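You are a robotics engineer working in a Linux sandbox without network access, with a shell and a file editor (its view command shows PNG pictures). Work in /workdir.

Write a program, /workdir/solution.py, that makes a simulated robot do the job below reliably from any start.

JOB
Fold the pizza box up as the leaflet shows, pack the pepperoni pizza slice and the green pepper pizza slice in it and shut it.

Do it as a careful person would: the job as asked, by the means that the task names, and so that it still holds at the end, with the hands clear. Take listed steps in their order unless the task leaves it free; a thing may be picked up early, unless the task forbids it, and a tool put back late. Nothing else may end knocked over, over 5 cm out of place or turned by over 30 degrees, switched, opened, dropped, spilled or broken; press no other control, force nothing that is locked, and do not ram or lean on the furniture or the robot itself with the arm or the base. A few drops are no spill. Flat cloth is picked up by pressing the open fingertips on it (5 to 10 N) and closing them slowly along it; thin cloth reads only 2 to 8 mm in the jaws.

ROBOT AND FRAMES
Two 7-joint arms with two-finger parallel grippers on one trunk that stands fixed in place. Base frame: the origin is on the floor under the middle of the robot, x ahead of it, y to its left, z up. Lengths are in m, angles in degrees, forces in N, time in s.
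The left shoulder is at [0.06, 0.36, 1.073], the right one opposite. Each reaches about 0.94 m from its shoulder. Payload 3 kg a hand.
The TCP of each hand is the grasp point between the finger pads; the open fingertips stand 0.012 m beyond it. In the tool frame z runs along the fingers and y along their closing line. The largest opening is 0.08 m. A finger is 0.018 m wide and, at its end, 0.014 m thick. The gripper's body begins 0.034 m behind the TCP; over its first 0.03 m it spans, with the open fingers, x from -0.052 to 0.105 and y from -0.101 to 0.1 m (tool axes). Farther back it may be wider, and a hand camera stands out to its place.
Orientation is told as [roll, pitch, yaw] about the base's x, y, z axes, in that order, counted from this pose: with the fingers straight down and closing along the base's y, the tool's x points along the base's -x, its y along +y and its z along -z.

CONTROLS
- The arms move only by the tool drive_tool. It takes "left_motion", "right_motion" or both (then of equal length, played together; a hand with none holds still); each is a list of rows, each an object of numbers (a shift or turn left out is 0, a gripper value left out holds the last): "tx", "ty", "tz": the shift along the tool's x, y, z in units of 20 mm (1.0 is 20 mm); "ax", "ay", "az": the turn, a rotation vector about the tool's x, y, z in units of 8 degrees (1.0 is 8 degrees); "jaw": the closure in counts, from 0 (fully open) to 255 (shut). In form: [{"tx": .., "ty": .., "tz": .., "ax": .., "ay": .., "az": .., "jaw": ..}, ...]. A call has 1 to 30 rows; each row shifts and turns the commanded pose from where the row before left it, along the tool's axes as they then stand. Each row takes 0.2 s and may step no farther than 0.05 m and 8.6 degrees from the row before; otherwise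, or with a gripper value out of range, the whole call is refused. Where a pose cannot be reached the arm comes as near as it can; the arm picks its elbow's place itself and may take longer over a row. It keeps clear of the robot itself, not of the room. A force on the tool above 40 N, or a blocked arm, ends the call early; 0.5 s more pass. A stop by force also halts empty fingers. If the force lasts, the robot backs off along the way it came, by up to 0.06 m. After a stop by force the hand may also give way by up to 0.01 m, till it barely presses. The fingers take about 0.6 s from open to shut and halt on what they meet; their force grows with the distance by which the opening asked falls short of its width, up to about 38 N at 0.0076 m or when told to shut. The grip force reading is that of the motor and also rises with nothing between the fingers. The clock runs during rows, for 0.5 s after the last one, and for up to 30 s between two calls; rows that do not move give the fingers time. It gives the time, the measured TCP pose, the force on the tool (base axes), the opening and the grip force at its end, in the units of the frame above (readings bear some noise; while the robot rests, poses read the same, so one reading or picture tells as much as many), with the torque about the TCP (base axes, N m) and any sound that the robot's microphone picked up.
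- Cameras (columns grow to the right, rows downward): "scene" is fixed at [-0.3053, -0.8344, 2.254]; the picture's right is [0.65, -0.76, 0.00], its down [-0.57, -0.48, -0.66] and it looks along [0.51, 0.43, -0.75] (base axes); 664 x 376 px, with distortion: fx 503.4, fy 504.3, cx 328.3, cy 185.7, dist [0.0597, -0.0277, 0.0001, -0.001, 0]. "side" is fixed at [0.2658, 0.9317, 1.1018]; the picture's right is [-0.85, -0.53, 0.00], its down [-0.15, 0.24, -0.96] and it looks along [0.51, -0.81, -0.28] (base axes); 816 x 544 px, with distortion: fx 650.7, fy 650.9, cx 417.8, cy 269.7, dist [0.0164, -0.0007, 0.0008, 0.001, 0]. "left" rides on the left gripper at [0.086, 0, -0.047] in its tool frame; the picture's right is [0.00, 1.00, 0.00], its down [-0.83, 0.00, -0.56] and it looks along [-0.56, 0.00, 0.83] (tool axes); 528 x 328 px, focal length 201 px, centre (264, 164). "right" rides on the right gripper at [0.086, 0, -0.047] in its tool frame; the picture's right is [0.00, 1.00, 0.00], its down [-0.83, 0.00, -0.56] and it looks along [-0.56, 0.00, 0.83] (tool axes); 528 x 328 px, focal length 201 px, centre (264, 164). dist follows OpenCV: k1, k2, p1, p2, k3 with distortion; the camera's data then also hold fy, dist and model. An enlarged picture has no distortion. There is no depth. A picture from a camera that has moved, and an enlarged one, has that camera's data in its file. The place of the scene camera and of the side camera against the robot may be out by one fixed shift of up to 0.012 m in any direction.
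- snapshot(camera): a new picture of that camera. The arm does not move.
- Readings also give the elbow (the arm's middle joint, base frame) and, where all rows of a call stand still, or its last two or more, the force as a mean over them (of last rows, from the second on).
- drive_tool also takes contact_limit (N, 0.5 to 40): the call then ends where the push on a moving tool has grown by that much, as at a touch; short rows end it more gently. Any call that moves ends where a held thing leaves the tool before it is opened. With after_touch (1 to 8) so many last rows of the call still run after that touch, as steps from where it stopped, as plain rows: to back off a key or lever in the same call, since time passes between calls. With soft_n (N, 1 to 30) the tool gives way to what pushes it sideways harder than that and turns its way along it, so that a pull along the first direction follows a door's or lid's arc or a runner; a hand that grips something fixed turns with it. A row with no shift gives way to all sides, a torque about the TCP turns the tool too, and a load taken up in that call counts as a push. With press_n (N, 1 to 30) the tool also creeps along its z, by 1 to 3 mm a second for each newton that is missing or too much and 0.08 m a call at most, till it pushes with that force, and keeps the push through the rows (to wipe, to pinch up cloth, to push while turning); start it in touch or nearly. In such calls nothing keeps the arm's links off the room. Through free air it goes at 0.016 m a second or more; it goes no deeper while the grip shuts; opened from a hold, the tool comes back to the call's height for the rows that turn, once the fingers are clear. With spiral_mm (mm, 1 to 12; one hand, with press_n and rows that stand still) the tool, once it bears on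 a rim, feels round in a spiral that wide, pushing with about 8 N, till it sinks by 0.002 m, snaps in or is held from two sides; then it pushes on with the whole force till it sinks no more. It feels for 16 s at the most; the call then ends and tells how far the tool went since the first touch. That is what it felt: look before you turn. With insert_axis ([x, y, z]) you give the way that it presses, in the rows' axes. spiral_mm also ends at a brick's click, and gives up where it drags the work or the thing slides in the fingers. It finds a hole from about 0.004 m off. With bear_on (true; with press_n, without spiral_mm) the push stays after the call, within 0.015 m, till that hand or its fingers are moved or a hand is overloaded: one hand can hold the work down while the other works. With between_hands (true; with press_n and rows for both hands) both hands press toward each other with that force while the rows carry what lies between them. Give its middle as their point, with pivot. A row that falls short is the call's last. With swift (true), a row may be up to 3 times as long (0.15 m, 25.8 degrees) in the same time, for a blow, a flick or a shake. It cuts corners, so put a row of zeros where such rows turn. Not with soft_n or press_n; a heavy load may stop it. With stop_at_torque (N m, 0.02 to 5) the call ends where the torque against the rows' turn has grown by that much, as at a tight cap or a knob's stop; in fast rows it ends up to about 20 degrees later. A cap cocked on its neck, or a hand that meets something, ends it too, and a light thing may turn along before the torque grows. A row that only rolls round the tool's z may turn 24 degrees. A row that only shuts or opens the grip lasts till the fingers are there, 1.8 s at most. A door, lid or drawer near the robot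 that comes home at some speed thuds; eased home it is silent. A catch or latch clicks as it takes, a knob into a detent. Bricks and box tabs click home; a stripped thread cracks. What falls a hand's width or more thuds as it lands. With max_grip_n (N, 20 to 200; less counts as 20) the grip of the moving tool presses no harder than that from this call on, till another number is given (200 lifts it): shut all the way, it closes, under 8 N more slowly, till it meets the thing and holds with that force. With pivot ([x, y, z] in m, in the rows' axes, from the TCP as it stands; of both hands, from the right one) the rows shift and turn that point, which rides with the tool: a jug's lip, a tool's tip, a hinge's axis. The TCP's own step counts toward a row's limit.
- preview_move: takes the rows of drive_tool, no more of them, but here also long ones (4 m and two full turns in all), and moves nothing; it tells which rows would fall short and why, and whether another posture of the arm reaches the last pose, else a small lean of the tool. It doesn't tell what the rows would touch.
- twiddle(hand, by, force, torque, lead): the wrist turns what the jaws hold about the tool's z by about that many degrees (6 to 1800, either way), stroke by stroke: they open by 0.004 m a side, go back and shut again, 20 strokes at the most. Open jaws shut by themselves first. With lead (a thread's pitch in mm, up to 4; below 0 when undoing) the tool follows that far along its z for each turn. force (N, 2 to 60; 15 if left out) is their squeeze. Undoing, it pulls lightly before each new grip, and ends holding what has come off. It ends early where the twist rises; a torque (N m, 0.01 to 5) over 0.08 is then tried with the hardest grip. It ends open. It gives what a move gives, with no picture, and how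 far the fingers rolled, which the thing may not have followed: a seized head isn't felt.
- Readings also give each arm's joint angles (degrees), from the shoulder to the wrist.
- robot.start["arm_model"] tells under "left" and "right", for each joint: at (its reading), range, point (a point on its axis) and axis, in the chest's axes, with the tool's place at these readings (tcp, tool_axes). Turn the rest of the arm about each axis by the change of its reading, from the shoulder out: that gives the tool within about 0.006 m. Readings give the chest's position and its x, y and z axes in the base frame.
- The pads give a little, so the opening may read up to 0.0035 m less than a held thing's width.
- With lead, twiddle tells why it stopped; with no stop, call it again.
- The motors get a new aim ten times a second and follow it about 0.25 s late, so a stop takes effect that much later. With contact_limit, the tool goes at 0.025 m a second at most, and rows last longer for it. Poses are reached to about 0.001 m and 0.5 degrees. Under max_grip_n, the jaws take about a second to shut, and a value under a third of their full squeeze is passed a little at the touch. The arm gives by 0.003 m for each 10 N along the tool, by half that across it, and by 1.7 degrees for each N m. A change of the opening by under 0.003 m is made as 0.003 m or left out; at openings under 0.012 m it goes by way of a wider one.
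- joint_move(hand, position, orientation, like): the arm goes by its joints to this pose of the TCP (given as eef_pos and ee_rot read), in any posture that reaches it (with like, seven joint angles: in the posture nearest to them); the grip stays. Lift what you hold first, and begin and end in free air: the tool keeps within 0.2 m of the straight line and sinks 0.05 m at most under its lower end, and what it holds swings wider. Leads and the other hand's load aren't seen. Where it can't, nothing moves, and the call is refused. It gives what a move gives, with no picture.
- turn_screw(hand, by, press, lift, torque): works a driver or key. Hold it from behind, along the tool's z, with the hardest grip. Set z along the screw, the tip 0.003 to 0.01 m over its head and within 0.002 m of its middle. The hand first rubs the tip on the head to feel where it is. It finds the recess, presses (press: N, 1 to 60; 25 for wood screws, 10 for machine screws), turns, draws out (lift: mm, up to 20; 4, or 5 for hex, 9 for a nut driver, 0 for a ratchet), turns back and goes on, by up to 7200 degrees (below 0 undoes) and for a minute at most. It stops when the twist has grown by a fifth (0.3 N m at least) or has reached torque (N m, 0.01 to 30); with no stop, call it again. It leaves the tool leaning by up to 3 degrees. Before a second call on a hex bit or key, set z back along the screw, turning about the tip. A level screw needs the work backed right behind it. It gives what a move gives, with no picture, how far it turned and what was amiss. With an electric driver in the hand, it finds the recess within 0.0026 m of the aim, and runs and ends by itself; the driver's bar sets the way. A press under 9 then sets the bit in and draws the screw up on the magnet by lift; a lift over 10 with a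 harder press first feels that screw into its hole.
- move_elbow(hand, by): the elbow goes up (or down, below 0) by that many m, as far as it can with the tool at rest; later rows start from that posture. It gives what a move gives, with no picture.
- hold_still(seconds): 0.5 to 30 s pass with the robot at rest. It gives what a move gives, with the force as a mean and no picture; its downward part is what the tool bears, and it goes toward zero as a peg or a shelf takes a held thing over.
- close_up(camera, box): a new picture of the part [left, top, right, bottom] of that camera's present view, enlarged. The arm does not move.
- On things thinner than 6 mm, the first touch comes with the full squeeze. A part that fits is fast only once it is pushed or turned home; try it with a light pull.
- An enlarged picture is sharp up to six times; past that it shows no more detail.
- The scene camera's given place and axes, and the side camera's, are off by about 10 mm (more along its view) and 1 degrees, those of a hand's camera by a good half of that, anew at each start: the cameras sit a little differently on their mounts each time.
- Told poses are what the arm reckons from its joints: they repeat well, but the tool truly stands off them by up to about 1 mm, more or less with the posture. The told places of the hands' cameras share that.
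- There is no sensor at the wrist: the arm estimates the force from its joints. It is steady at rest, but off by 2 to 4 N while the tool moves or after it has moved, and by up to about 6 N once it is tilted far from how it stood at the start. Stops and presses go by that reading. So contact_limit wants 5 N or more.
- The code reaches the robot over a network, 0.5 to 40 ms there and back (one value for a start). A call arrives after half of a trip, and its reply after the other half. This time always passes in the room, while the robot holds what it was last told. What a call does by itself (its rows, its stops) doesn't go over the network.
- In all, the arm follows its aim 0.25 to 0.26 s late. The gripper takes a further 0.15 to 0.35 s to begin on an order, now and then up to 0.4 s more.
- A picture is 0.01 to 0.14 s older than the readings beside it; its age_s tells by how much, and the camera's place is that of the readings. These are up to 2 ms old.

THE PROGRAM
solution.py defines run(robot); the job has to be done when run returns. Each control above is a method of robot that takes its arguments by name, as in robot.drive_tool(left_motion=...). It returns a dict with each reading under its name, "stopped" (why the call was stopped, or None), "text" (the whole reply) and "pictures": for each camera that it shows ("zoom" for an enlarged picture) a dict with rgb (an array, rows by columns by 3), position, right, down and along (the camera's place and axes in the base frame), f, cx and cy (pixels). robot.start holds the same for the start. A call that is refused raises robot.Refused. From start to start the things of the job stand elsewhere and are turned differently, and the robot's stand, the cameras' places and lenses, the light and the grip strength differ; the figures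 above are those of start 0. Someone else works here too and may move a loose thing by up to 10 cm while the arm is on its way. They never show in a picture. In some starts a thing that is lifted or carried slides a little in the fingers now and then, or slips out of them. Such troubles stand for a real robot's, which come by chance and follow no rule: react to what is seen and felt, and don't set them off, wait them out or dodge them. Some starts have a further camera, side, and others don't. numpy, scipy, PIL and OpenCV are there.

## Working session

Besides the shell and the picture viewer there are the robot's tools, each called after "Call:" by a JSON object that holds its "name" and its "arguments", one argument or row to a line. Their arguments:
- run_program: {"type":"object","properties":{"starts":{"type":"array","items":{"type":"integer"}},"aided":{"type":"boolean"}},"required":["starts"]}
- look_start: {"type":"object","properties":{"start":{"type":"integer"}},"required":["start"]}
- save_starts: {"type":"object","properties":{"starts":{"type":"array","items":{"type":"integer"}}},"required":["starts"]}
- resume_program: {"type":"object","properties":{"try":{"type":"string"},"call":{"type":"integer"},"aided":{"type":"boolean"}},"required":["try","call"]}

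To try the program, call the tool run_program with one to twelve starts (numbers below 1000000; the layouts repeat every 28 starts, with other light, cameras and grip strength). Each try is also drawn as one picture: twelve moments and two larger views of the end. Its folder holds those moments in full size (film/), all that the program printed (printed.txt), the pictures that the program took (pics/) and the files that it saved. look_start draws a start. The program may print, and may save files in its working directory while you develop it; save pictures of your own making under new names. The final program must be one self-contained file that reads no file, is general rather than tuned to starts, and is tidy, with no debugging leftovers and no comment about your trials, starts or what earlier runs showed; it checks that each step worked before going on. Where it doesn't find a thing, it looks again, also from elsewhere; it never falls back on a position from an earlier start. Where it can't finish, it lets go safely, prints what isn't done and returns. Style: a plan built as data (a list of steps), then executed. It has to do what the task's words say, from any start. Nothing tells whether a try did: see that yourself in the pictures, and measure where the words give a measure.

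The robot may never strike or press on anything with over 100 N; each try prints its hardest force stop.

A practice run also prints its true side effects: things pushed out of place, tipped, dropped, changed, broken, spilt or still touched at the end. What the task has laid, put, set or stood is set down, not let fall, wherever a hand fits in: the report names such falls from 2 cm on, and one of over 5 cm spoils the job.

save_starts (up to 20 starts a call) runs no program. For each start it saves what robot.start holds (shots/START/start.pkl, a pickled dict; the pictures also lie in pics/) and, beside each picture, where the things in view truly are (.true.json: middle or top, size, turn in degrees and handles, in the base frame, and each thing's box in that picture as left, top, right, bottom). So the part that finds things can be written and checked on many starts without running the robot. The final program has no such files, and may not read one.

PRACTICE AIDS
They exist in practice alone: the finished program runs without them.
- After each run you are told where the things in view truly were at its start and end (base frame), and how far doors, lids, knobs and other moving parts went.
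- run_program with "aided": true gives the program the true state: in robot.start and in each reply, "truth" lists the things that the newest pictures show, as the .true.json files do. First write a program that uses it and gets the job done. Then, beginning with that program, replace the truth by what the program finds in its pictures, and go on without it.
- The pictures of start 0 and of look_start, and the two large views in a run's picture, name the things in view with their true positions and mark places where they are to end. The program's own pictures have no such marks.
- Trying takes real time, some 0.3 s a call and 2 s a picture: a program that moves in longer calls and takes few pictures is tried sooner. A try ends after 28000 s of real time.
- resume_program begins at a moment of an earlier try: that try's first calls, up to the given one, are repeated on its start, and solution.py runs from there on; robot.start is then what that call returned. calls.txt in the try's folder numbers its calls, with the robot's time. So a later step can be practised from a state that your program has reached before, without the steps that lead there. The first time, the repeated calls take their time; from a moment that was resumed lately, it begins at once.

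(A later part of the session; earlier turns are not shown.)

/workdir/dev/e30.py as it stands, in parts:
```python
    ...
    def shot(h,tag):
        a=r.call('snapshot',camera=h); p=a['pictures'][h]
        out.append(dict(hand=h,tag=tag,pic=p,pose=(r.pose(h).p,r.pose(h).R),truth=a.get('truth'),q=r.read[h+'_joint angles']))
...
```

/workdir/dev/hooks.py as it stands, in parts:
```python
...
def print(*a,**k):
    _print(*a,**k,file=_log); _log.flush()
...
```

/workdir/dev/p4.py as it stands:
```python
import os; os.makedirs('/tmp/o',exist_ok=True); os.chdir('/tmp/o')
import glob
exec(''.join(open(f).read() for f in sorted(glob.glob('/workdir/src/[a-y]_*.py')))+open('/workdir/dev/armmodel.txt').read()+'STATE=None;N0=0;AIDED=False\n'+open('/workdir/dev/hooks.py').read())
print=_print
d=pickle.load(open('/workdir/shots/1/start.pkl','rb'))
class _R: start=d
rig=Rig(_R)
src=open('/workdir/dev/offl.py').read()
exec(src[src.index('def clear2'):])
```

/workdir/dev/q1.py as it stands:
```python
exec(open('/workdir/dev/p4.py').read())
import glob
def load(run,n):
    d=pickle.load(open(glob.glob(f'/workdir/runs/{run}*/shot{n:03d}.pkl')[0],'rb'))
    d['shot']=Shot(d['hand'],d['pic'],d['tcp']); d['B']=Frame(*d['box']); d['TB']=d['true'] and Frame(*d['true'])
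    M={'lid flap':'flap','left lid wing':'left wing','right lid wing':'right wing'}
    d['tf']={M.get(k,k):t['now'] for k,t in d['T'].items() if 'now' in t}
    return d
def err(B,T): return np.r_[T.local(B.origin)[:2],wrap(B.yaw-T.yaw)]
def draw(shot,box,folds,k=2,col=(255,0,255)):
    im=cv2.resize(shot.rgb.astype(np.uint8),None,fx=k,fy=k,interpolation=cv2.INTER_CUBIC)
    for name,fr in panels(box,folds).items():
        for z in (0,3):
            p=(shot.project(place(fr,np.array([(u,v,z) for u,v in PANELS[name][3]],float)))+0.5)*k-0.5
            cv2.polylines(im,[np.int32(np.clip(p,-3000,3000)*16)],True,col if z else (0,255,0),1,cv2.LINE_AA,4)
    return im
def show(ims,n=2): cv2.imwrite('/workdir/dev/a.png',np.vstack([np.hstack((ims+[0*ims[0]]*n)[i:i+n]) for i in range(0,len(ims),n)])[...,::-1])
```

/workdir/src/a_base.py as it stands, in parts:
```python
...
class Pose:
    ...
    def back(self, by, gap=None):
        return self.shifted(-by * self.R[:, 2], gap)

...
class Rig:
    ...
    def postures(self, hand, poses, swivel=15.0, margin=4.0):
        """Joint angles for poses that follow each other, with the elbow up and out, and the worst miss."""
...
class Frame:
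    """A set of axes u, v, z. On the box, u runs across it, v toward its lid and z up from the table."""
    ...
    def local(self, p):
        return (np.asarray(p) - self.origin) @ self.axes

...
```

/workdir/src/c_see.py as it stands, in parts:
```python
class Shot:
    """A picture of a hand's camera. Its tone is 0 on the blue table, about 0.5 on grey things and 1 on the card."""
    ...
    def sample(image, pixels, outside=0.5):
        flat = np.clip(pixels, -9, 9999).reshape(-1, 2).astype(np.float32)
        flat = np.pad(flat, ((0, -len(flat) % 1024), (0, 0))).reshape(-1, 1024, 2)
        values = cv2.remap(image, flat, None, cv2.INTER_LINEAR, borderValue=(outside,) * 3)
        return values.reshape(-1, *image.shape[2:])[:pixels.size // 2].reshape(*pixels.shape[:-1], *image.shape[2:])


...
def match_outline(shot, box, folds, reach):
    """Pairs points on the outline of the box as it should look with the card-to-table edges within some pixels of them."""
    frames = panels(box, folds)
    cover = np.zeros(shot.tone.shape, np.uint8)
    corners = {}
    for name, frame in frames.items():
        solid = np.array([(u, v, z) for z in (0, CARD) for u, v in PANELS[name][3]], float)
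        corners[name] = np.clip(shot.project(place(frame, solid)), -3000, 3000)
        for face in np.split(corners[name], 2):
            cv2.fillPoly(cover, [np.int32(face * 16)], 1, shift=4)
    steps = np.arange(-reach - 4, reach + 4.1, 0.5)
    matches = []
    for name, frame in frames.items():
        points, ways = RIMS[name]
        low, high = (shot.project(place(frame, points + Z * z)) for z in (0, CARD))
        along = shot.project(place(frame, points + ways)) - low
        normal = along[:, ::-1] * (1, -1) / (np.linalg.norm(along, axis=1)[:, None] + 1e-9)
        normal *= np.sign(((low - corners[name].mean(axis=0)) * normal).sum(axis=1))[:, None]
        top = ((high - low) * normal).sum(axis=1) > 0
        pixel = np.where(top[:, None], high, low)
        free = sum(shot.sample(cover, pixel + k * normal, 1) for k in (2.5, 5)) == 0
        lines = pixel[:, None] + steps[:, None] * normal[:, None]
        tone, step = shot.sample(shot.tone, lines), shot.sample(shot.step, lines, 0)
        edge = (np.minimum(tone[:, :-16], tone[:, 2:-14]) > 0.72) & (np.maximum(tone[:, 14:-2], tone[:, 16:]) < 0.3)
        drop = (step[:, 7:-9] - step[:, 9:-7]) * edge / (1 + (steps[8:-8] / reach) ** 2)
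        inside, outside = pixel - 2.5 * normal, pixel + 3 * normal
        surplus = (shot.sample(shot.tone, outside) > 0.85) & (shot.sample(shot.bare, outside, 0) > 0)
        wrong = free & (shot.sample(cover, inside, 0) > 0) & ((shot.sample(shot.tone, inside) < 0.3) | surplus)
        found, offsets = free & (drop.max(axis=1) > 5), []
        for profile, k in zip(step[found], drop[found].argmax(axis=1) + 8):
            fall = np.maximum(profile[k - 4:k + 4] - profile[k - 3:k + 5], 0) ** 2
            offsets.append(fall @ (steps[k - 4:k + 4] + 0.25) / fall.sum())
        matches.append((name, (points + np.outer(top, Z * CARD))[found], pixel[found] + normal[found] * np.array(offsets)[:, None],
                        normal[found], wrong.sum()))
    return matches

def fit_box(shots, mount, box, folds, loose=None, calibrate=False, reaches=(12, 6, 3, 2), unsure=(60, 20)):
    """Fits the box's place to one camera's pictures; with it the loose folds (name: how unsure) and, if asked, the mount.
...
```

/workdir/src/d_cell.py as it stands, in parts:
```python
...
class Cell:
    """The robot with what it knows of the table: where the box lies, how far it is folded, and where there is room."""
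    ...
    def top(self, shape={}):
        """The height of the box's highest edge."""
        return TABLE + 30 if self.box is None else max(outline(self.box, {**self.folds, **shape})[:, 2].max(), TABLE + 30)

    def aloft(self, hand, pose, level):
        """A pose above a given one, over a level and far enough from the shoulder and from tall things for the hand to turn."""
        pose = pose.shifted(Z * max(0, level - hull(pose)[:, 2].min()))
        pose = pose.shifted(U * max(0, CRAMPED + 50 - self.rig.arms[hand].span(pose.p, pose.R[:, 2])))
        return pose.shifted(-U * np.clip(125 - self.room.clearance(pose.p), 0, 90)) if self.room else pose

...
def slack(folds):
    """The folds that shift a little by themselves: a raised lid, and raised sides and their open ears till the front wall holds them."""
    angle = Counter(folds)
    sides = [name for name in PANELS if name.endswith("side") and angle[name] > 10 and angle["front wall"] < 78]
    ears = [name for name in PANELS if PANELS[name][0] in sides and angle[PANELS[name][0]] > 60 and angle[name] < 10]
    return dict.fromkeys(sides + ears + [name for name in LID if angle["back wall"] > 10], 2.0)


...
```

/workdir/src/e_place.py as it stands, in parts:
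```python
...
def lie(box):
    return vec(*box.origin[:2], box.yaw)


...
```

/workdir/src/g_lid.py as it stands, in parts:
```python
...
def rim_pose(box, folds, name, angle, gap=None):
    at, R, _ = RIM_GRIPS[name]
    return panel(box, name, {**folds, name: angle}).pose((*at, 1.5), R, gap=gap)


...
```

View /workdir/dev/a.png

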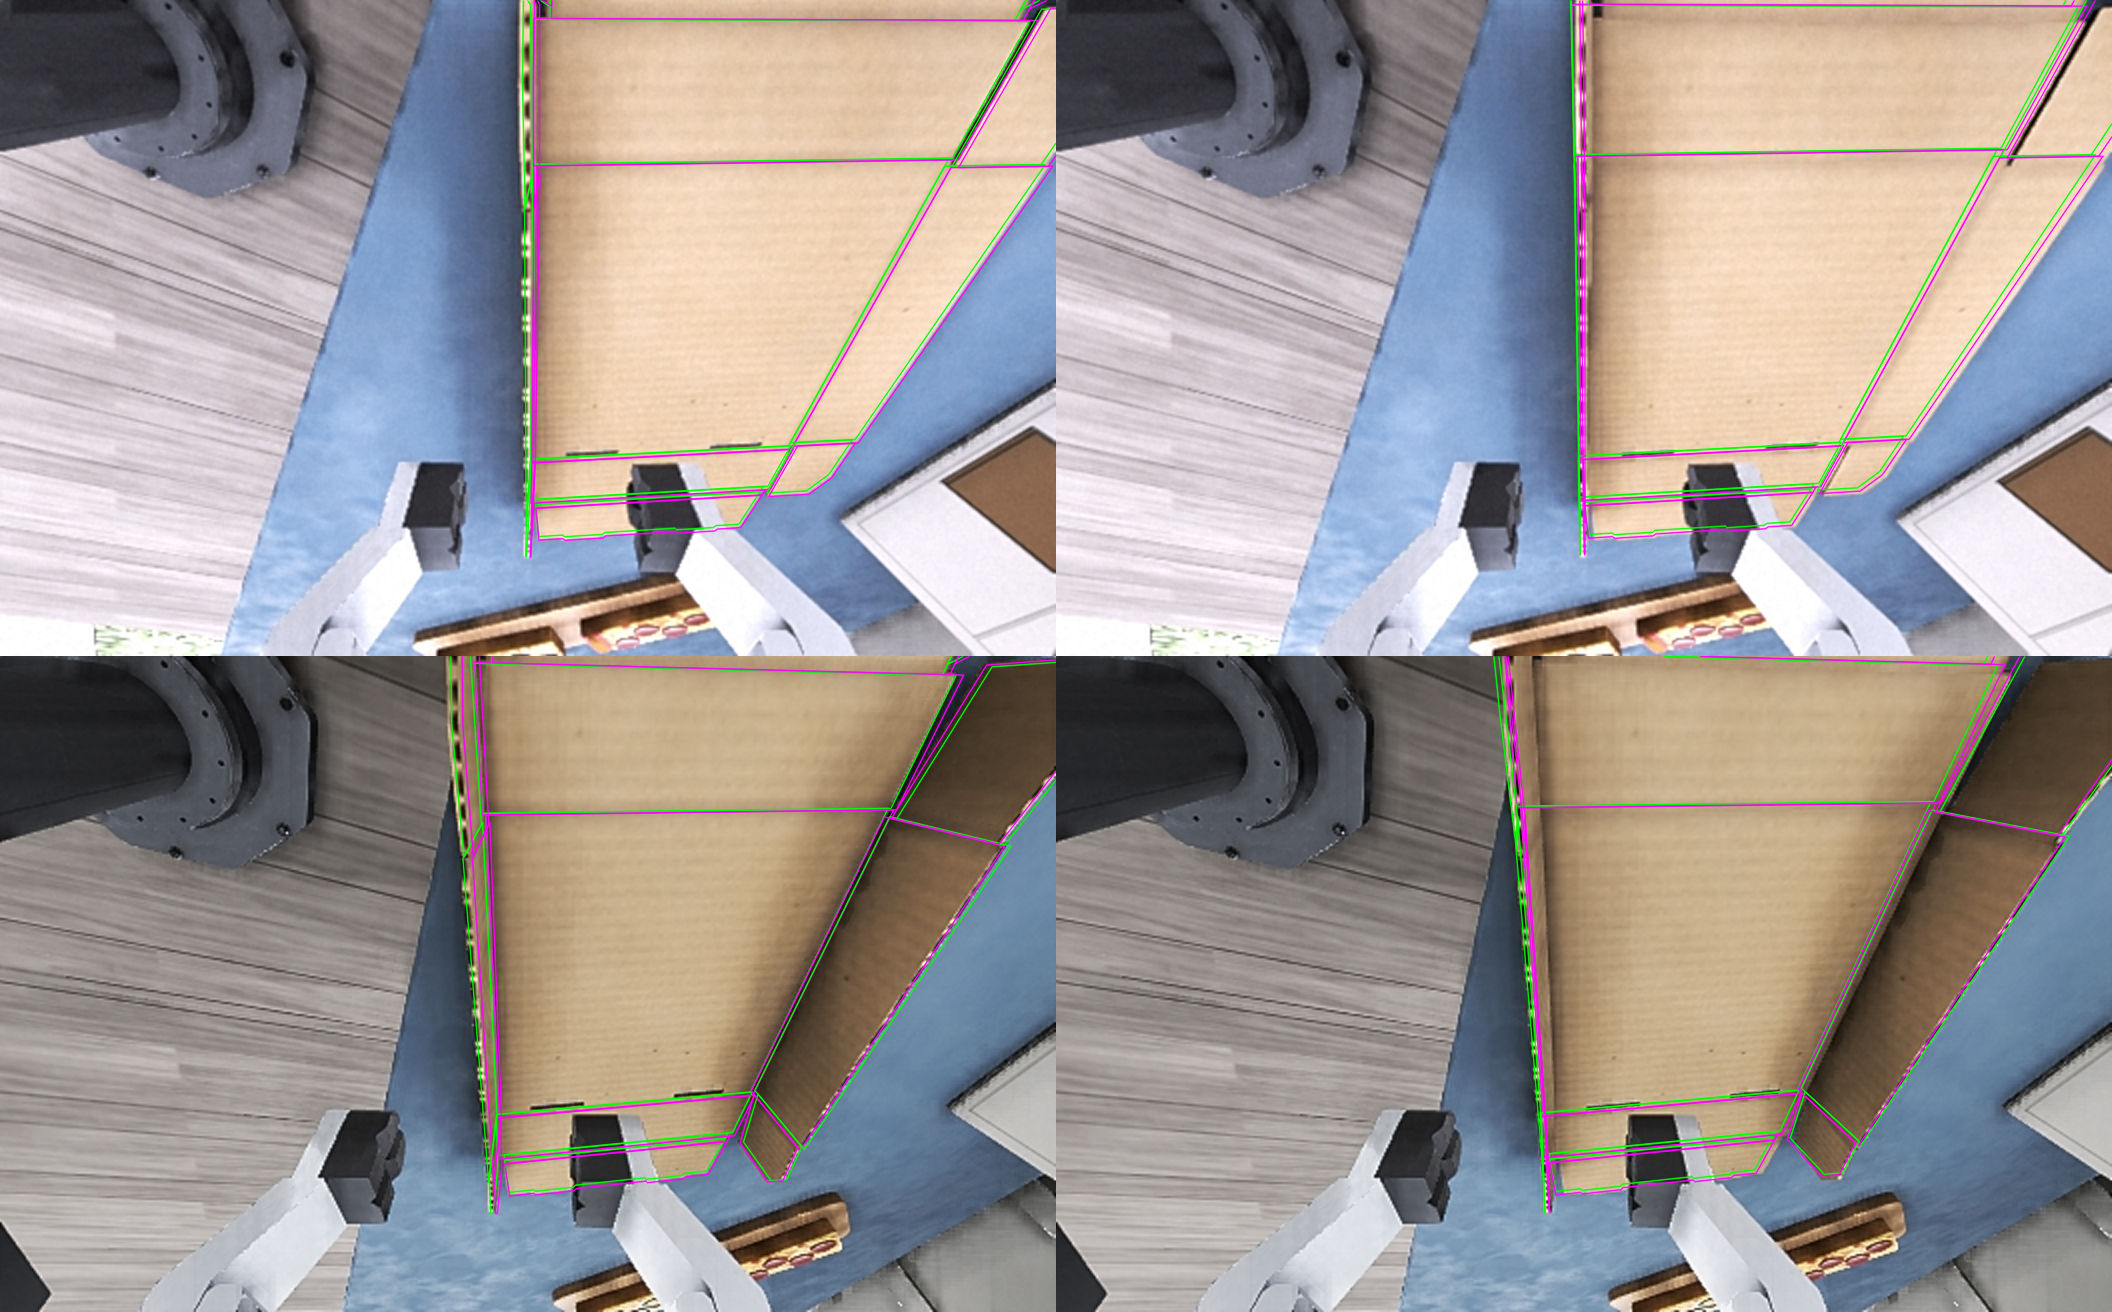

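```bash
cd /workdir && nproc && cat > dev/q4.py <<'E'
exec(open('/workdir/dev/q1.py').read())
import sys
from multiprocessing import Pool
cv2.setNumThreads(1)
files=sorted(glob.glob('/workdir/runs/%s*/shot*.pkl'%(sys.argv[2] if len(sys.argv)>2 else '092')))
def one(f):
    run=f.split('/')[-2]; n=int(f[-7:-4])
    d=pickle.load(open(f,'rb'))
    if not d['true'] or not d['mount'].any(): return None
    d['shot']=Shot(d['hand'],d['pic'],d['tcp']); B=Frame(*d['box']); TB=Frame(*d['true'])
    M={'lid flap':'flap','left lid wing':'left wing','right lid wing':'right wing'}
    tf={M.get(k,k):t['now'] for k,t in d['T'].items() if 'now' in t and t['n']==d['n']}
    if np.linalg.norm((d['tcp']-TB.origin)[:2])>230: return None
    folds={**d['folds'],**tf}
    rng=np.random.default_rng(n)
    P=Frame(TB.origin+[*rng.normal(0,2.5,2),0],TB.yaw+rng.normal(0,.4))
    f0={k:v+(rng.normal(0,2) if k in slack(folds) and 'side' in k else 0) for k,v in folds.items()}
    b,ff,_,fits=fit_box([d['shot']],d['mount'],P,f0,slack(folds),unsure=(4,1.5))
    se=max([abs(ff[k]-folds[k]) for k in slack(folds) if 'side' in k] or [0])
    return run,n,d['hand'][0],TB.local(d['tcp']),err(b,TB),se,sum(fits.values())
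with Pool(6) as p: R=[r for r in p.map(one,files) if r]
E=np.array([[*np.abs(r[4]),r[5]] for r in R])
np.set_printoptions(precision=2)
print(len(R),'mean',E.mean(0),'p90',np.percentile(E,90,axis=0),'max',E.max(0),'n>3',(E[:,:2].max(1)>3).sum(),'untrusty',sum(r[6][0]<30 or r[6][1]>.15*r[6][0] for r in R))
np.set_printoptions(precision=1)
if len(sys.argv)>1 and sys.argv[1]=='v':
  for r in R:
    if np.abs(r[4][:2]).max()>3.3 or r[6][0]<35 or r[6][1]>.1*r[6][0]: print(r[0],r[1],r[2],r[3].round(),r[4],round(r[5]),r[6])
E
time python3 dev/q4.py v
```

```text
2
497 mean [0.84 0.89 0.15 0.81] p90 [1.78 1.9  0.31 2.19] max [6.69 6.56 0.68 6.68] n>3 24 untrusty 33
092_start0 403 r [-91. -44. 129.] [-1.1 -1.4  0.4] 0 [52  9]
092_start0 422 r [-92. -42. 129.] [-1.1 -4.8  0.3] 0 [48  8]
092_start0 531 l [111.  41. 288.] [0.7 1.3 0.1] 0 [183  26]
092_start0 533 l [111.  41. 252.] [ 0.2 -0.4  0.2] 0 [172  21]
092_start10 188 l [ -0.  64. 163.] [-0.2  0.5  0. ] 3 [67 11]
092_start10 358 r [-91. -43. 129.] [-0.1 -4.5  0. ] 0 [97 11]
092_start10 377 r [-91. -43. 129.] [-1.  -1.3  0.3] 0 [100  12]
092_start10 383 l [ 91. -19. 129.] [-0.6 -0.1  0.1] 0 [101  13]
092_start10 428 r [  1.  10. 152.] [ 0.2  0.1 -0. ] 0 [113  12]
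092_start10 429 r [  1.  10. 152.] [-0.1 -0.3  0.1] 0 [113  13]
092_start10 473 r [  0.   9. 152.] [ 0.3 -0.2  0.1] 0 [114  14]
092_start11 184 l [-95.  51. 129.] [-1.  -1.1  0.1] 1 [61  8]
092_start11 195 l [-96.  49. 129.] [-0.9 -0.7  0.3] 1 [91 18]
092_start11 227 l [-99.  49. 129.] [ 0.5  0.2 -0.1] 2 [116  18]
092_start11 270 l [-96.  67. 128.] [ 0.1 -1.4 -0.2] 0 [64 18]
092_start11 513 l [110.  40. 288.] [-2.   0.9  0. ] 0 [158  16]
092_start11 515 l [108.  42. 252.] [-1.9  0.6  0. ] 0 [151  20]
092_start13 347 r [-93. -44. 129.] [ 1.6 -5.   0.1] 0 [49  6]
092_start13 366 r [-92. -49. 129.] [ 1.6 -2.1  0.2] 0 [50  7]
092_start19 89 l [-96.  50. 130.] [-3.6 -1.5  0.4] 5 [170   5]
092_start19 100 l [-95.  48. 129.] [-4.2 -1.2  0.5] 6 [194   6]
092_start19 170 l [  1.  60. 162.] [ 0.3 -0.3 -0. ] 6 [86 25]
092_start19 183 l [-93.  50. 130.] [ 0.6 -0.7  0.1] 3 [63  8]
092_start19 310 r [ -50. -109.  134.] [ 1.6 -0.1 -0. ] 0 [39  5]
092_start19 370 r [-93. -43. 129.] [-0.4 -6.6  0.2] 0 [82 36]
092_start19 389 r [-93. -44. 128.] [-0.4  0.7 -0.2] 0 [106  38]
092_start19 531 l [109.  40. 252.] [-0.8 -0.5  0.1] 0 [190  22]
092_start21 170 l [ -0.  63. 163.] [-0.5  1.5  0.2] 6 [82 23]
092_start21 193 r [-97.  49. 128.] [-4.6 -3.2  0.5] 5 [157   9]
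092_start21 203 l [-123.  125.   94.] [0.9 2.4 0.2] 1 [174  22]
092_start21 252 l [-97.  67. 128.] [0.2 0.5 0. ] 0 [83 21]
092_start21 495 l [109.  43. 288.] [1.4 4.2 0.4] 0 [232   0]
092_start23 89 l [-97.  51. 130.] [-4.3  0.1  0.2] 4 [130   4]
092_start23 170 l [  0.  60. 162.] [-0.9  0.9 -0.1] 6 [94 34]
092_start23 280 r [ -50. -109.  134.] [ 4.1 -3.  -0.2] 0 [60 17]
092_start23 303 r [-92. -44. 129.] [-0.6 -0.1 -0.1] 0 [94 10]
092_start23 321 r [-91. -44. 128.] [-0.5 -0.2 -0. ] 0 [94 11]
092_start23 340 r [-92. -43. 129.] [-0.7 -1.1 -0.1] 0 [39  7]
092_start23 359 r [-92. -42. 128.] [-1.  -0.6 -0.2] 0 [40 10]
092_start26 212 l [-123.  125.   93.] [1.5 1.  0.1] 3 [130  24]
092_start26 264 l [-100.   67.  127.] [ 2.   1.6 -0.5] 1 [61  8]
092_start26 355 r [-92. -42. 128.] [-0.1  1.5 -0.1] 0 [111  32]
092_start26 374 r [-91. -42. 128.] [-0.3 -6.3  0. ] 0 [113  23]
092_start4 90 l [-95.  52. 130.] [-4.5  0.6  0.4] 6 [153   2]
092_start4 101 l [-95.  49. 130.] [-1.7  3.6  0.3] 3 [113   0]
092_start4 256 l [-96.  64. 128.] [ 1.  -0.   0.3] 1 [77  9]
092_start4 301 l [-91.  52. 129.] [ 1.2  1.7 -0.2] 0 [120  46]
092_start4 304 l [-91. -34. 129.] [ 0.8  1.1 -0. ] 0 [96 33]
092_start4 324 l [-92. -37. 129.] [-0.2  1.2  0.1] 0 [104  23]
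092_start4 364 r [-88. -23. 129.] [-0.8  0.  -0. ] 0 [88 31]
092_start4 379 r [-95. -44. 129.] [ 0.5 -1.2  0.1] 0 [110  21]
092_start4 398 r [-92. -46. 129.] [ 0.9 -0.9  0.3] 0 [91 28]
092_start4 422 l [109.  39. 252.] [-0.1 -1.3  0.3] 0 [148  15]
092_start4 443 l [110.  41. 252.] [-0.6 -1.8  0.4] 0 [149  17]
092_start4 464 l [109.  41. 252.] [-0.5 -1.2  0.4] 0 [154  20]
092_start4 487 l [109.  41. 252.] [-0.6 -1.2  0.2] 0 [146  16]
092_start5 107 l [-97.  51. 129.] [-4.1 -1.6  0.3] 5 [208   4]
092_start5 200 r [-95.  50. 129.] [-1.1  0.4  0.1] 1 [53 10]
092_start5 211 r [-94.  50. 130.] [-1.8  0.7  0.2] 1 [79 16]
092_start5 238 l [  0.  61. 162.] [ 0.  -0.1 -0.4] 3 [100  15]
092_start5 241 l [-97.  51. 129.] [ 0.4  0.6 -0.7] 2 [117  20]
092_start5 295 l [-99.  52. 129.] [ 1.4  0.7 -0.5] 1 [99 17]
092_start5 298 l [-96.  69. 127.] [ 0.7 -1.3 -0.2] 1 [76 16]
092_start5 372 r [-91. -21. 130.] [-2.1 -0.3  0.4] 0 [134  18]
092_start5 387 r [-93. -44. 130.] [ 1.6  1.1 -0.1] 0 [61 18]
092_start5 406 r [-91. -42. 129.] [ 1.2  1.4 -0.1] 0 [62 25]
092_start5 487 l [110.  40. 252.] [-1.4 -0.2  0. ] 0 [144  15]
092_start5 503 l [110.  42. 288.] [-0.6  0.9 -0.1] 0 [198  20]
092_start7 129 l [-98.  51. 129.] [-4.5 -0.2  0.3] 4 [191  10]
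092_start7 140 l [-96.  49. 128.] [-5.1  3.7  0.4] 5 [175   6]
092_start7 234 l [-93.  51. 130.] [-6.7  6.1  0.1] 7 [157   5]
092_start7 295 l [-97.  67. 128.] [ 0.2 -0.6 -0. ] 1 [80 12]
092_start7 383 r [-92. -44. 129.] [0.9 0.  0.1] 0 [122  19]
092_start7 402 r [-92. -44. 128.] [ 0.8 -0.3 -0. ] 0 [119  20]
092_start7 567 l [109.  42. 252.] [-0.6  3.5  0.1] 0 [204  12]
real	1m14.911s
user	2m25.997s
sys	0m0.539s
```

```bash
cd /workdir && python3 - <<'E'
import re
s=open('src/c_see.py').read()
s=s.replace("""    cover = np.zeros(shot.tone.shape, np.uint8)
""","""    cover = np.zeros(3 * np.array(shot.tone.shape), np.uint8)
""")
s=s.replace("cv2.fillPoly(cover, [np.int32(face * 16)], 1, shift=4)","cv2.fillPoly(cover, [np.int32(face * 48)], 1, shift=4)")
s=s.replace("free = sum(shot.sample(cover, pixel + k * normal, 1) for k in (2.5, 5)) == 0","free = sum(shot.sample(cover, 3 * (pixel + k * normal), 1) for k in (0.7, 1.5, 2.5, 5)) == 0")
s=s.replace("(shot.sample(cover, inside, 0) > 0)","(shot.sample(cover, 3 * inside, 0) > 0)")
open('src/c_see.py','w').write(s)
E
time python3 dev/q4.py v | awk 'NR==1 || 1' | python3 -c "
import sys,re
for i,l in enumerate(sys.stdin):
    m=re.findall(r'\[(.*?)\]',l)
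    if i==0 or max(abs(float(x)) for x in m[1].split()[:2])>3.3 or int(m[2].split()[0])<38: print(l.rstrip())"
```

```text
497 mean [0.78 0.84 0.14 0.69] p90 [1.51 1.88 0.29 1.92] max [4.92 6.8  0.55 6.39] n>3 8 untrusty 44
092_start0 422 r [-92. -42. 129.] [-0.9 -4.5  0.2] 0 [39  9]
092_start10 298 r [ -50. -106.  134.] [ 0.6 -0.4  0.3] 0 [29  0]
092_start10 358 r [-91. -43. 129.] [-0.1 -4.3 -0. ] 0 [87 12]
092_start19 310 r [ -50. -109.  134.] [-0.7  0.1 -0.1] 0 [25  0]
092_start19 370 r [-93. -43. 129.] [-0.  -4.3  0.1] 0 [49 34]
092_start21 279 r [ -50. -108.  135.] [-1.  -0.5  0.1] 0 [33  0]
092_start23 280 r [ -50. -109.  134.] [ 3.8 -2.   0. ] 0 [28 22]
092_start26 294 r [ -51. -107.  136.] [-1.5 -0.6 -0. ] 0 [22  0]
092_start26 374 r [-91. -42. 128.] [-0.2 -6.8  0. ] 0 [94 24]
092_start5 327 r [ -51. -110.  134.] [0.2 0.1 0.1] 0 [28  0]
092_start5 406 r [-91. -42. 129.] [ 1.5 -0.6 -0.1] 0 [37 49]
092_start7 140 l [-96.  49. 128.] [-4.9  3.7  0.3] 5 [168   4]
092_start7 323 r [ -50. -110.  135.] [-0.   0.2  0.3] 0 [23  0]
real	1m6.862s
user	2m10.379s
sys	0m0.668s
```

```bash
cd /workdir && sed -n '/STATE .* pack one/,$p' runs/092_start7/log.txt | cut -c1-200 | head -40; echo; sed -n '/STATE .* raise the back/,$p' runs/092_start4/log.txt | cut -c1-230 | head -50
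```

```text
STATE 427 pack one slice
SLICE green pepper [ 745.2 -183.3  766. ] 136.5 0.67 err [-1.8 -1.3  5.  -0.5]
SLICE green pepper [ 745.5 -181.5  766. ] 136.5 0.64 err [-0.8 -2.8  5.  -0.5]
LOOK 451 r [633.  91.  85.] moved 2.8 err [ 0.3 -1.9  0.1] [116   0] bwall=25 flap=66 Lwing=58 lid=-3 Rwing=58 | bwall=27 Rwing=57
SLICE green pepper [586.1  93.1 757. ] 175.5 0.71 err [-0.9 -2.2  5.   0.5]
PLACED [1.9 1.6 0.3]
STATE 452 raise the back wall and the lid
SLIDE [632.7  91.2  85.3] -> [631.8  94.1  57.6] [630.9  97.1  29.8] [630. 100.   2.] right -1 -90
LOOK 456 r [633.  90.  85.] moved 1.0 err [-0.6 -2.   0. ] [115   0] bwall=25 flap=66 Lwing=58 lid=-3 Rwing=58 | bwall=27 Lwing=58
LOOK 467 r [630. 102.   2.] moved 2.2 err [ 0.  -1.2  0.1] [120   0] bwall=25 flap=66 Lwing=58 lid=-3 Rwing=58 | bwall=27 Lwing=58
LOOK 473 l [629. 102.   2.] moved 1.6 err [-1.2 -1.3 -0.1] [152   0] bwall=25 flap=66 Lwing=58 lid=-3 Rwing=58 | bwall=27 Lwing=58
MERIT [171. 150.]
LOOK 487 l [629. 103.   2.] moved 1.5 err [-0.4 -1.  -0. ] [171   0] bwall=33 flap=66 Lwing=58 Rwing=58 | bwall=34 flap=65 Rwing=57
STATE 487 pack the other slice
SLIDE [628.9 102.5   2.3] -> [632.6 101.7  29.8] [636.3 100.8  57.4] [640. 100.  85.] right -1 -90
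LOOK 491 r [629. 103.   2.] moved 0.9 err [-0.2 -0.2 -0.1] [130   0] bwall=33 flap=66 Lwing=58 Rwing=58 | bwall=34 Lwing=58
LOOK 502 r [641. 100.  85.] moved 1.3 err [-0.4 -1.2 -0. ] [120   0] bwall=33 flap=66 Lwing=58 Rwing=58 | bwall=34 Lwing=58
SLICE pepperoni [851.2 -60.5 766. ] 142.5 0.81 err [-2.4 -3.7  5.   0.5]
FETCH {'yaw': np.float64(90.0), 'along': np.float64(25.0), 'lean': np.float64(-20.0), 'tilt': 0, 'name': None, 'rest': None} 27.338360014471164 [ 788.4 -116.7  766. ] 31.54151975237039
SLICE pepperoni [846.9 -62.3 766. ] 142.5 0.78 err [-0.1  0.3  5.   0.5]
SLICE pepperoni [ 791.8 -116.2  766. ] 142.5 0.82 err [-1.7 -2.4  5.   0.5]
SLICE pepperoni [ 791.9 -114.3  766. ] 142.5 0.77 err [-0.6 -3.9  5.   0.5]
LOOK 543 r [641. 100.  85.] moved 0.6 err [ 0.2 -1.1 -0. ] [124   0] bwall=32 flap=66 Lwing=58 Rwing=58 | bwall=34 Lwing=58
SLICE pepperoni [673.3  95.9 757. ] 175.5 0.84 err [-1.1 -3.   5.   0.5]
PLACED [1.5 1.5 0.6]
STATE 544 swing the lid over with its wings inside
LOOK 548 l [640. 100.  85.] moved 1.2 err [-0.2  0.1 -0. ] [163   0] bwall=37 flap=66 Lwing=58 Rwing=58 | bwall=34 flap=65 Rwing=57
MERIT [ 214.  -89. -149. -124.  189.]
LOOK 565 l [640.  99.  85.] moved 0.8 err [-0.6  2.   0. ] [214   0] bwall=91 flap=66 Lwing=88 lid=61 Rwing=88 | bwall=90 Lwing=87 lid=61 flap=65 Rwing=87
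STATE 565 shut the lid with its flap inside
LOOK 567 l [640.  99.  85.] moved 0.4 err [-0.8  2.1  0.1] [201   0] bwall=91 flap=66 Lwing=88 lid=60 Rwing=88 | bwall=90 Lwing=87 lid=61 flap=65 Rwing=87
MERIT [250.  51. 264.]
LOOK 590 l [639. 100.  85.] moved 1.5 err [ 0.3  1.3 -0.1] [277   0] bwall=89 flap=54 Lwing=84 lid=89 Rwing=88 | bwall=89 Lwing=88 lid=88 flap=91 Rwing=88
The box is folded, packed and shut.
TIMES 1036 81 {'joint_move': 128, 'njoint_move': 73, 'snapshot': 40, 'nsnapshot': 69, 'drive_tool': 557, 'ndrive_tool': 436, 'hold_still': 108, 'nhold_still': 18}

STATE 285 raise the back wall and the lid
SLIDE [560.6 270.3  -4.3] -> [580.4 220.2  -2.2] [600.2 170.1  -0.1] [620. 120.   2.] left -1 -90
LOOK 290 l [560. 272.  -5.] moved 2.7 err [ 1.1  1.4 -0.1] [158   0]  | 
LOOK 301 l [620. 120.   2.] moved 0.8 err [ 1.1  1.  -0.2] [121   0]  | 
LOOK 304 l [620. 120.   2.] moved 0.7 err [ 0.9  1.5 -0.1] [88  0]  | 
STOP 307 drive_tool stopped in row 14 (left hand): the held thing left the tool; [(array([ 0., -0., -0.]), 0.0)]
Could not raise the back wall and the lid: the jaws do not hold the left side.
STOP 313 drive_tool stopped in row 3 (left hand): the force on the tool passed i [(array([ 0., -1., -1.]), 0.0)]
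While backing off: stopped in row 3 (left hand): the force on the tool passed its limit at 40 N (the readings are from after the stop); the commanded pose is now the measured one.
STATE 319 raise the back wall and the lid
MERIT [256. 248. 243. 226.]
LOOK 321 l [602. 142.  -0.] moved 32.8 err [-0.5 -1.4  0.2] [256   0]  | 
STATE 321 raise the back wall and the lid
LOOK 324 l [603. 146.  -0.] moved 3.7 err [0.8 2.  0.2] [112   0]  | lid=-2
MERIT [199. 177.]
LOOK 338 l [602. 146.   0.] moved 1.8 err [-0.4  0.1  0.2] [199   0] bwall=34 lid=-2 | bwall=33 lid=-2
STATE 338 bend the lid's flap
LOOK 342 r [605. 143.   0.] moved 3.8 err [ 2.2 -2.7  0.3] [123   0] bwall=34 lid=-2 | bwall=33 lid=-2
MERIT [132. 124.]
LOOK 360 r [607. 144.   1.] moved 3.0 err [ 2.5 -3.3 -0.1] [132   0] bwall=34 flap=66 lid=-2 | bwall=33
STATE 360 bend the lid's right wing
SLIDE [607.3 144.    0.5] -> [598.2 146.   27.8] [589.1 148.   55.2] [580.  150.   82.5] right -1 -90
LOOK 364 r [604. 148.   1.] moved 5.7 err [-1.1  0.9  0. ] [91  0] bwall=34 flap=66 lid=-2 | bwall=33
LOOK 375 r [579. 148.  83.] moved 2.7 err [-3.   0.6 -0. ] [138   0] bwall=34 flap=66 lid=-2 | bwall=33
LOOK 379 r [581. 151.  83.] moved 4.0 err [ 0.2 -1.3  0.1] [116   0] bwall=34 flap=66 lid=-2 | bwall=33
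MERIT [95. 87.]
LOOK 398 r [582. 152.  83.] moved 1.2 err [ 0.9 -1.2  0.3] [95  0] bwall=35 flap=66 lid=-2 Rwing=58 | bwall=34
STATE 398 bend the lid's left wing
LOOK 404 l [581. 153.  83.] moved 1.5 err [ 1.7 -0.5  0.1] [113   0] bwall=35 flap=66 lid=-2 Rwing=58 | bwall=34 Rwing=58
SHORT 409 right hand out of reach, approached as far as the arm can: row 3 (row 3: joint 5 at its end (1 is at the shoulder); short by 0.007 m and 0.0 degrees)
Could not bend the lid's left wing: a pose was out of reach.
STATE 420 bend the lid's left wing
MERIT [145. 137. 137. 137.]
LOOK 422 l [581. 153.  83.] moved 0.7 err [-0.  -0.8  0.3] [145   0] bwall=35 flap=66 lid=-3 Rwing=58 | bwall=34 flap=64 Rwing=58
STATE 422 bend the lid's left wing
LOOK 425 l [580. 154.  83.] moved 1.8 err [0.8 0.5 0.2] [113   0] bwall=35 flap=66 lid=-3 Rwing=58 | bwall=34 Rwing=58
SHORT 430 right hand out of reach, approached as far as the arm can: row 3 (row 3: joint 5 at its end (1 is at the shoulder); short by 0.006 m and 0.0 degrees)
Could not bend the lid's left wing: a pose was out of reach.
STATE 441 bend the lid's left wing
MERIT [147. 139. 139. 139.]
LOOK 443 l [582. 153.  83.] moved 3.3 err [-0.6 -1.4  0.3] [147   0] bwall=33 flap=66 lid=-3 Rwing=58 | bwall=33 flap=64 Rwing=58
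STATE 443 bend the lid's left wing
LOOK 446 l [581. 154.  83.] moved 2.3 err [ 1.  -0.1  0.2] [107   0] bwall=33 flap=66 lid=-3 Rwing=58 | bwall=33 Rwing=58
SHORT 451 right hand out of reach, approached as far as the arm can: row 3 (row 3: joint 5 at its end (1 is at the shoulder); short by 0.008 m and 0.0 degrees)
Could not bend the lid's left wing: a pose was out of reach.
STATE 462 bend the lid's left wing
MERIT [151. 143. 143. 143.]
LOOK 464 l [583. 154.  84.] moved 3.2 err [-0.6 -0.7  0.4] [153   1] bwall=34 flap=66 lid=-3 Rwing=58 | bwall=33 lid=-2 flap=64 Rwing=57
STATE 464 bend the lid's left wing
LOOK 467 l [583. 155.  84.] moved 1.6 err [0.3 0.1 0.2] [116   0] bwall=34 flap=66 lid=-3 Rwing=58 | bwall=33 lid=-2 Rwing=57
```

```bash
cd /workdir && cat > dev/q5.py <<'E'
exec(open('/workdir/dev/p4.py').read())
def mkcell(f):
    global STATE
    STATE=open('/workdir/runs/'+f+'.b64').read()
    return Cell(_R)
E
cat > dev/q6.py <<'E'
exec(open('/workdir/dev/q5.py').read())
c=mkcell('092_start4/state398'); print(lie(c.box),c.folds)
name='left wing'; hand='right'
for pl in (lie(c.box),(640,100,85),(600,120,85),(580,150,75),(580,150,92)):
    box=Frame((*pl[:2],740),pl[2]); c.box=box
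    at=lambda a,g=None: rim_pose(box,c.folds,name,a,g)
    P=at(0,70).back(60); A=c.aloft(hand,P,c.top()+25)
    for sw in (15,-10,40):
        qs,miss=c.rig.postures(hand,[A,P,at(50),at(100)],sw)
        print(pl,sw,round(miss,1),[q.round().astype(int).tolist() for q in qs])
print(A.p,P.p,P.R)
E
python3 dev/q6.py; sed -n 405,410p runs/092_start4/calls.txt | cut -c1-300
```

```text
[581.7 151.9  83.1] {'left side': 90, 'left front ear': 90, 'left back ear': np.float64(85.8232360604947), 'right side': 90, 'right front ear': 90, 'right back ear': np.float64(85.77448215641671), 'front wall': np.float64(89.30959455634624), 'wall top': 80, 'inner wall': 100, 'back wall': np.float64(34.621232509862416), 'lid': np.float64(-2.485323217392695), 'flap': 65.53999999999999, 'right wing': 57.99999999999999}
[581.7 151.9  83.1] 15 0.0 [[75, -19, -28, 158, 156, 40, -53], [0, 22, 45, 162, 160, 72, -74], [16, 20, 46, 136, 105, 7, -22], [24, 26, 35, 120, -10, 53, 67]]
[581.7 151.9  83.1] -10 0.0 [[10, -23, 41, 161, 154, 50, -30], [0, 22, 45, 162, 160, 72, -73], [67, 14, -7, 138, 105, 21, -14], [57, 22, 1, 120, 8, 52, 55]]
[581.7 151.9  83.1] 40 43.3 [[-53, 68, 91, 167, 0, -29, 50], [-49, 95, 50, 161, -33, -29, 32], [-11, 37, 66, 150, 21, -15, 45], [5, 36, 55, 119, -28, 57, 79]]
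(640, 100, 85) 15 0.0 [[-7, -16, 37, 157, 132, 59, -26], [-19, 23, 45, 161, 139, 66, -69], [-2, 19, 51, 141, 84, 13, -14], [13, 25, 36, 122, -13, 53, 59]]
(640, 100, 85) -10 0.0 [[21, -13, 10, 156, 131, 54, -31], [59, 16, -23, 163, 148, 81, -53], [73, 13, -26, 141, 94, 31, -14], [70, 21, -21, 122, 14, 53, 40]]
(640, 100, 85) 40 0.1 [[90, -23, -60, 153, 130, 38, -45], [45, 15, -11, 163, 146, 79, -56], [-13, 24, 62, 141, 79, 7, -11], [-5, 34, 56, 121, -28, 57, 70]]
(600, 120, 85) 15 0.1 [[0, -20, 37, 160, 139, 57, -26], [-21, 25, 52, 163, 145, 67, -76], [3, 18, 52, 141, 95, 11, -19], [16, 24, 38, 124, -12, 52, 63]]
(600, 120, 85) -10 0.0 [[34, -15, 2, 158, 137, 50, -34], [67, 14, -22, 166, 157, 81, -54], [79, 12, -26, 142, 101, 28, -15], [64, 19, -10, 124, 11, 52, 47]]
(600, 120, 85) 40 0.1 [[64, -17, -28, 157, 137, 44, -41], [-6, 19, 41, 164, 148, 72, -69], [-14, 32, 71, 141, 90, -3, -22], [8, 27, 46, 124, -18, 53, 67]]
(580, 150, 75) 15 43.5 [[-8, -95, 94, 159, 160, 47, 50], [-6, -95, 116, 148, 160, 29, 64], [-52, -35, 116, 137, 116, 37, 5], [-101, -26, 160, 115, 21, 55, 56]]
(580, 150, 75) -10 31.1 [[-51, 95, 76, 161, 160, 53, -146], [-30, 70, 61, 157, 160, 67, -122], [87, 19, -22, 133, 115, 18, -9], [59, 25, 0, 115, 11, 53, 63]]
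(580, 150, 75) 40 43.5 [[-8, -95, 94, 159, 160, 47, 50], [-6, -95, 116, 148, 160, 29, 64], [-56, -32, 120, 136, 116, 34, 3], [-101, -26, 160, 115, 21, 55, 56]]
(580, 150, 92) 15 0.0 [[0, -16, 32, 158, 127, 61, -25], [-20, 24, 49, 162, 135, 65, -71], [0, 18, 55, 143, 84, 14, -15], [16, 23, 39, 125, -14, 52, 58]]
(580, 150, 92) -10 0.0 [[22, -14, 10, 157, 125, 57, -29], [62, 15, -23, 165, 144, 82, -54], [78, 12, -26, 143, 94, 31, -16], [77, 20, -22, 125, 14, 52, 39]]
(580, 150, 92) 40 0.1 [[91, -24, -59, 154, 123, 39, -41], [6, 16, 27, 163, 139, 73, -63], [-13, 26, 68, 144, 76, 6, -11], [-5, 36, 61, 124, -33, 58, 72]]
[ 408.7  -29.1 1026.7] [312.8 -29.1 855. ] [[-0.8  0.5  0.3]
 [ 0.3  0.   0.9]
 [ 0.5  0.8 -0.2]]
405 863.8 s drive_tool
406 865.9 s drive_tool
407 867.0 s drive_tool
408 872.1 s joint_move
409 873.4 s drive_tool
410 874.1 s drive_tool
```

```bash
cd /workdir && for d in runs/092*; do grep -B2 "The box is folded" $d/log.txt | head -2 | tr '\n' ' ' | cut -c1-200; echo; done
```

```text
MERIT [248.  62. 262.] LOOK 556 l [643.  99.  86.] moved 0.7 err [0.3 0.9 0.2] [274   0] bwall=89 flap=54 Lwing=84 lid=88 Rwing=88 | bwall=88 Lwing=88 lid=89 flap=90 Rwing=88 

MERIT [250.  52. 257.] LOOK 518 l [632.  90.  86.] moved 2.1 err [1.4 0.4 0. ] [271   0] bwall=88 flap=53 Lwing=82 lid=90 Rwing=88 | bwall=88 Lwing=88 lid=90 flap=89 Rwing=88 

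MERIT [201. 174. 210.] LOOK 538 l [649.  57.  87.] moved 1.6 err [-0.6  1.   0. ] [223   0] bwall=88 flap=54 Lwing=83 lid=90 Rwing=88 | bwall=88 Lwing=88 lid=89 flap=90 Rwing=88 

MERIT [252.  34. 260.] LOOK 510 l [635.  88.  86.] moved 1.4 err [-0.5 -0.9  0.2] [274   0] bwall=88 flap=53 Lwing=82 lid=90 Rwing=88 | bwall=89 Lwing=88 lid=89 flap=90 Rwing=88 


MERIT [191.  11. 200.] LOOK 531 l [652.  60.  85.] moved 0.9 err [-0.8  0.   0.2] [213   0] bwall=89 flap=54 Lwing=82 lid=89 Rwing=88 | bwall=89 Lwing=88 lid=89 flap=90 Rwing=88 

MERIT [248. 236. 253.] LOOK 520 l [630.  91.  86.] moved 3.0 err [ 1.6 -0.5  0.2] [269   0] bwall=86 flap=52 Lwing=81 lid=92 Rwing=88 | bwall=88 Lwing=88 lid=90 flap=89 Rwing=88 

MERIT [259.  40. 269.] LOOK 500 l [625.  92.  85.] moved 3.0 err [ 0.7  3.8 -0. ] [281   0] bwall=90 flap=54 Lwing=85 lid=88 Rwing=88 | bwall=88 Lwing=88 lid=89 flap=90 Rwing=88 

MERIT [246. 237. 256.] LOOK 499 l [633.  90.  85.] moved 1.3 err [ 0.7  0.8 -0.1] [271   0] bwall=88 flap=50 Lwing=82 lid=90 Rwing=88 | bwall=88 Lwing=88 lid=90 flap=89 Rwing=88 


MERIT [232.  35. 237.] LOOK 528 l [613. 121.  85.] moved 2.1 err [-0.3  0.1 -0.2] [252   0] bwall=88 flap=52 Lwing=81 lid=90 Rwing=88 | bwall=89 Lwing=88 lid=89 flap=90 Rwing=88 

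MERIT [250.  51. 264.] LOOK 590 l [639. 100.  85.] moved 1.5 err [ 0.3  1.3 -0.1] [277   0] bwall=89 flap=54 Lwing=84 lid=89 Rwing=88 | bwall=89 Lwing=88 lid=88 flap=91 Rwing=88 
```

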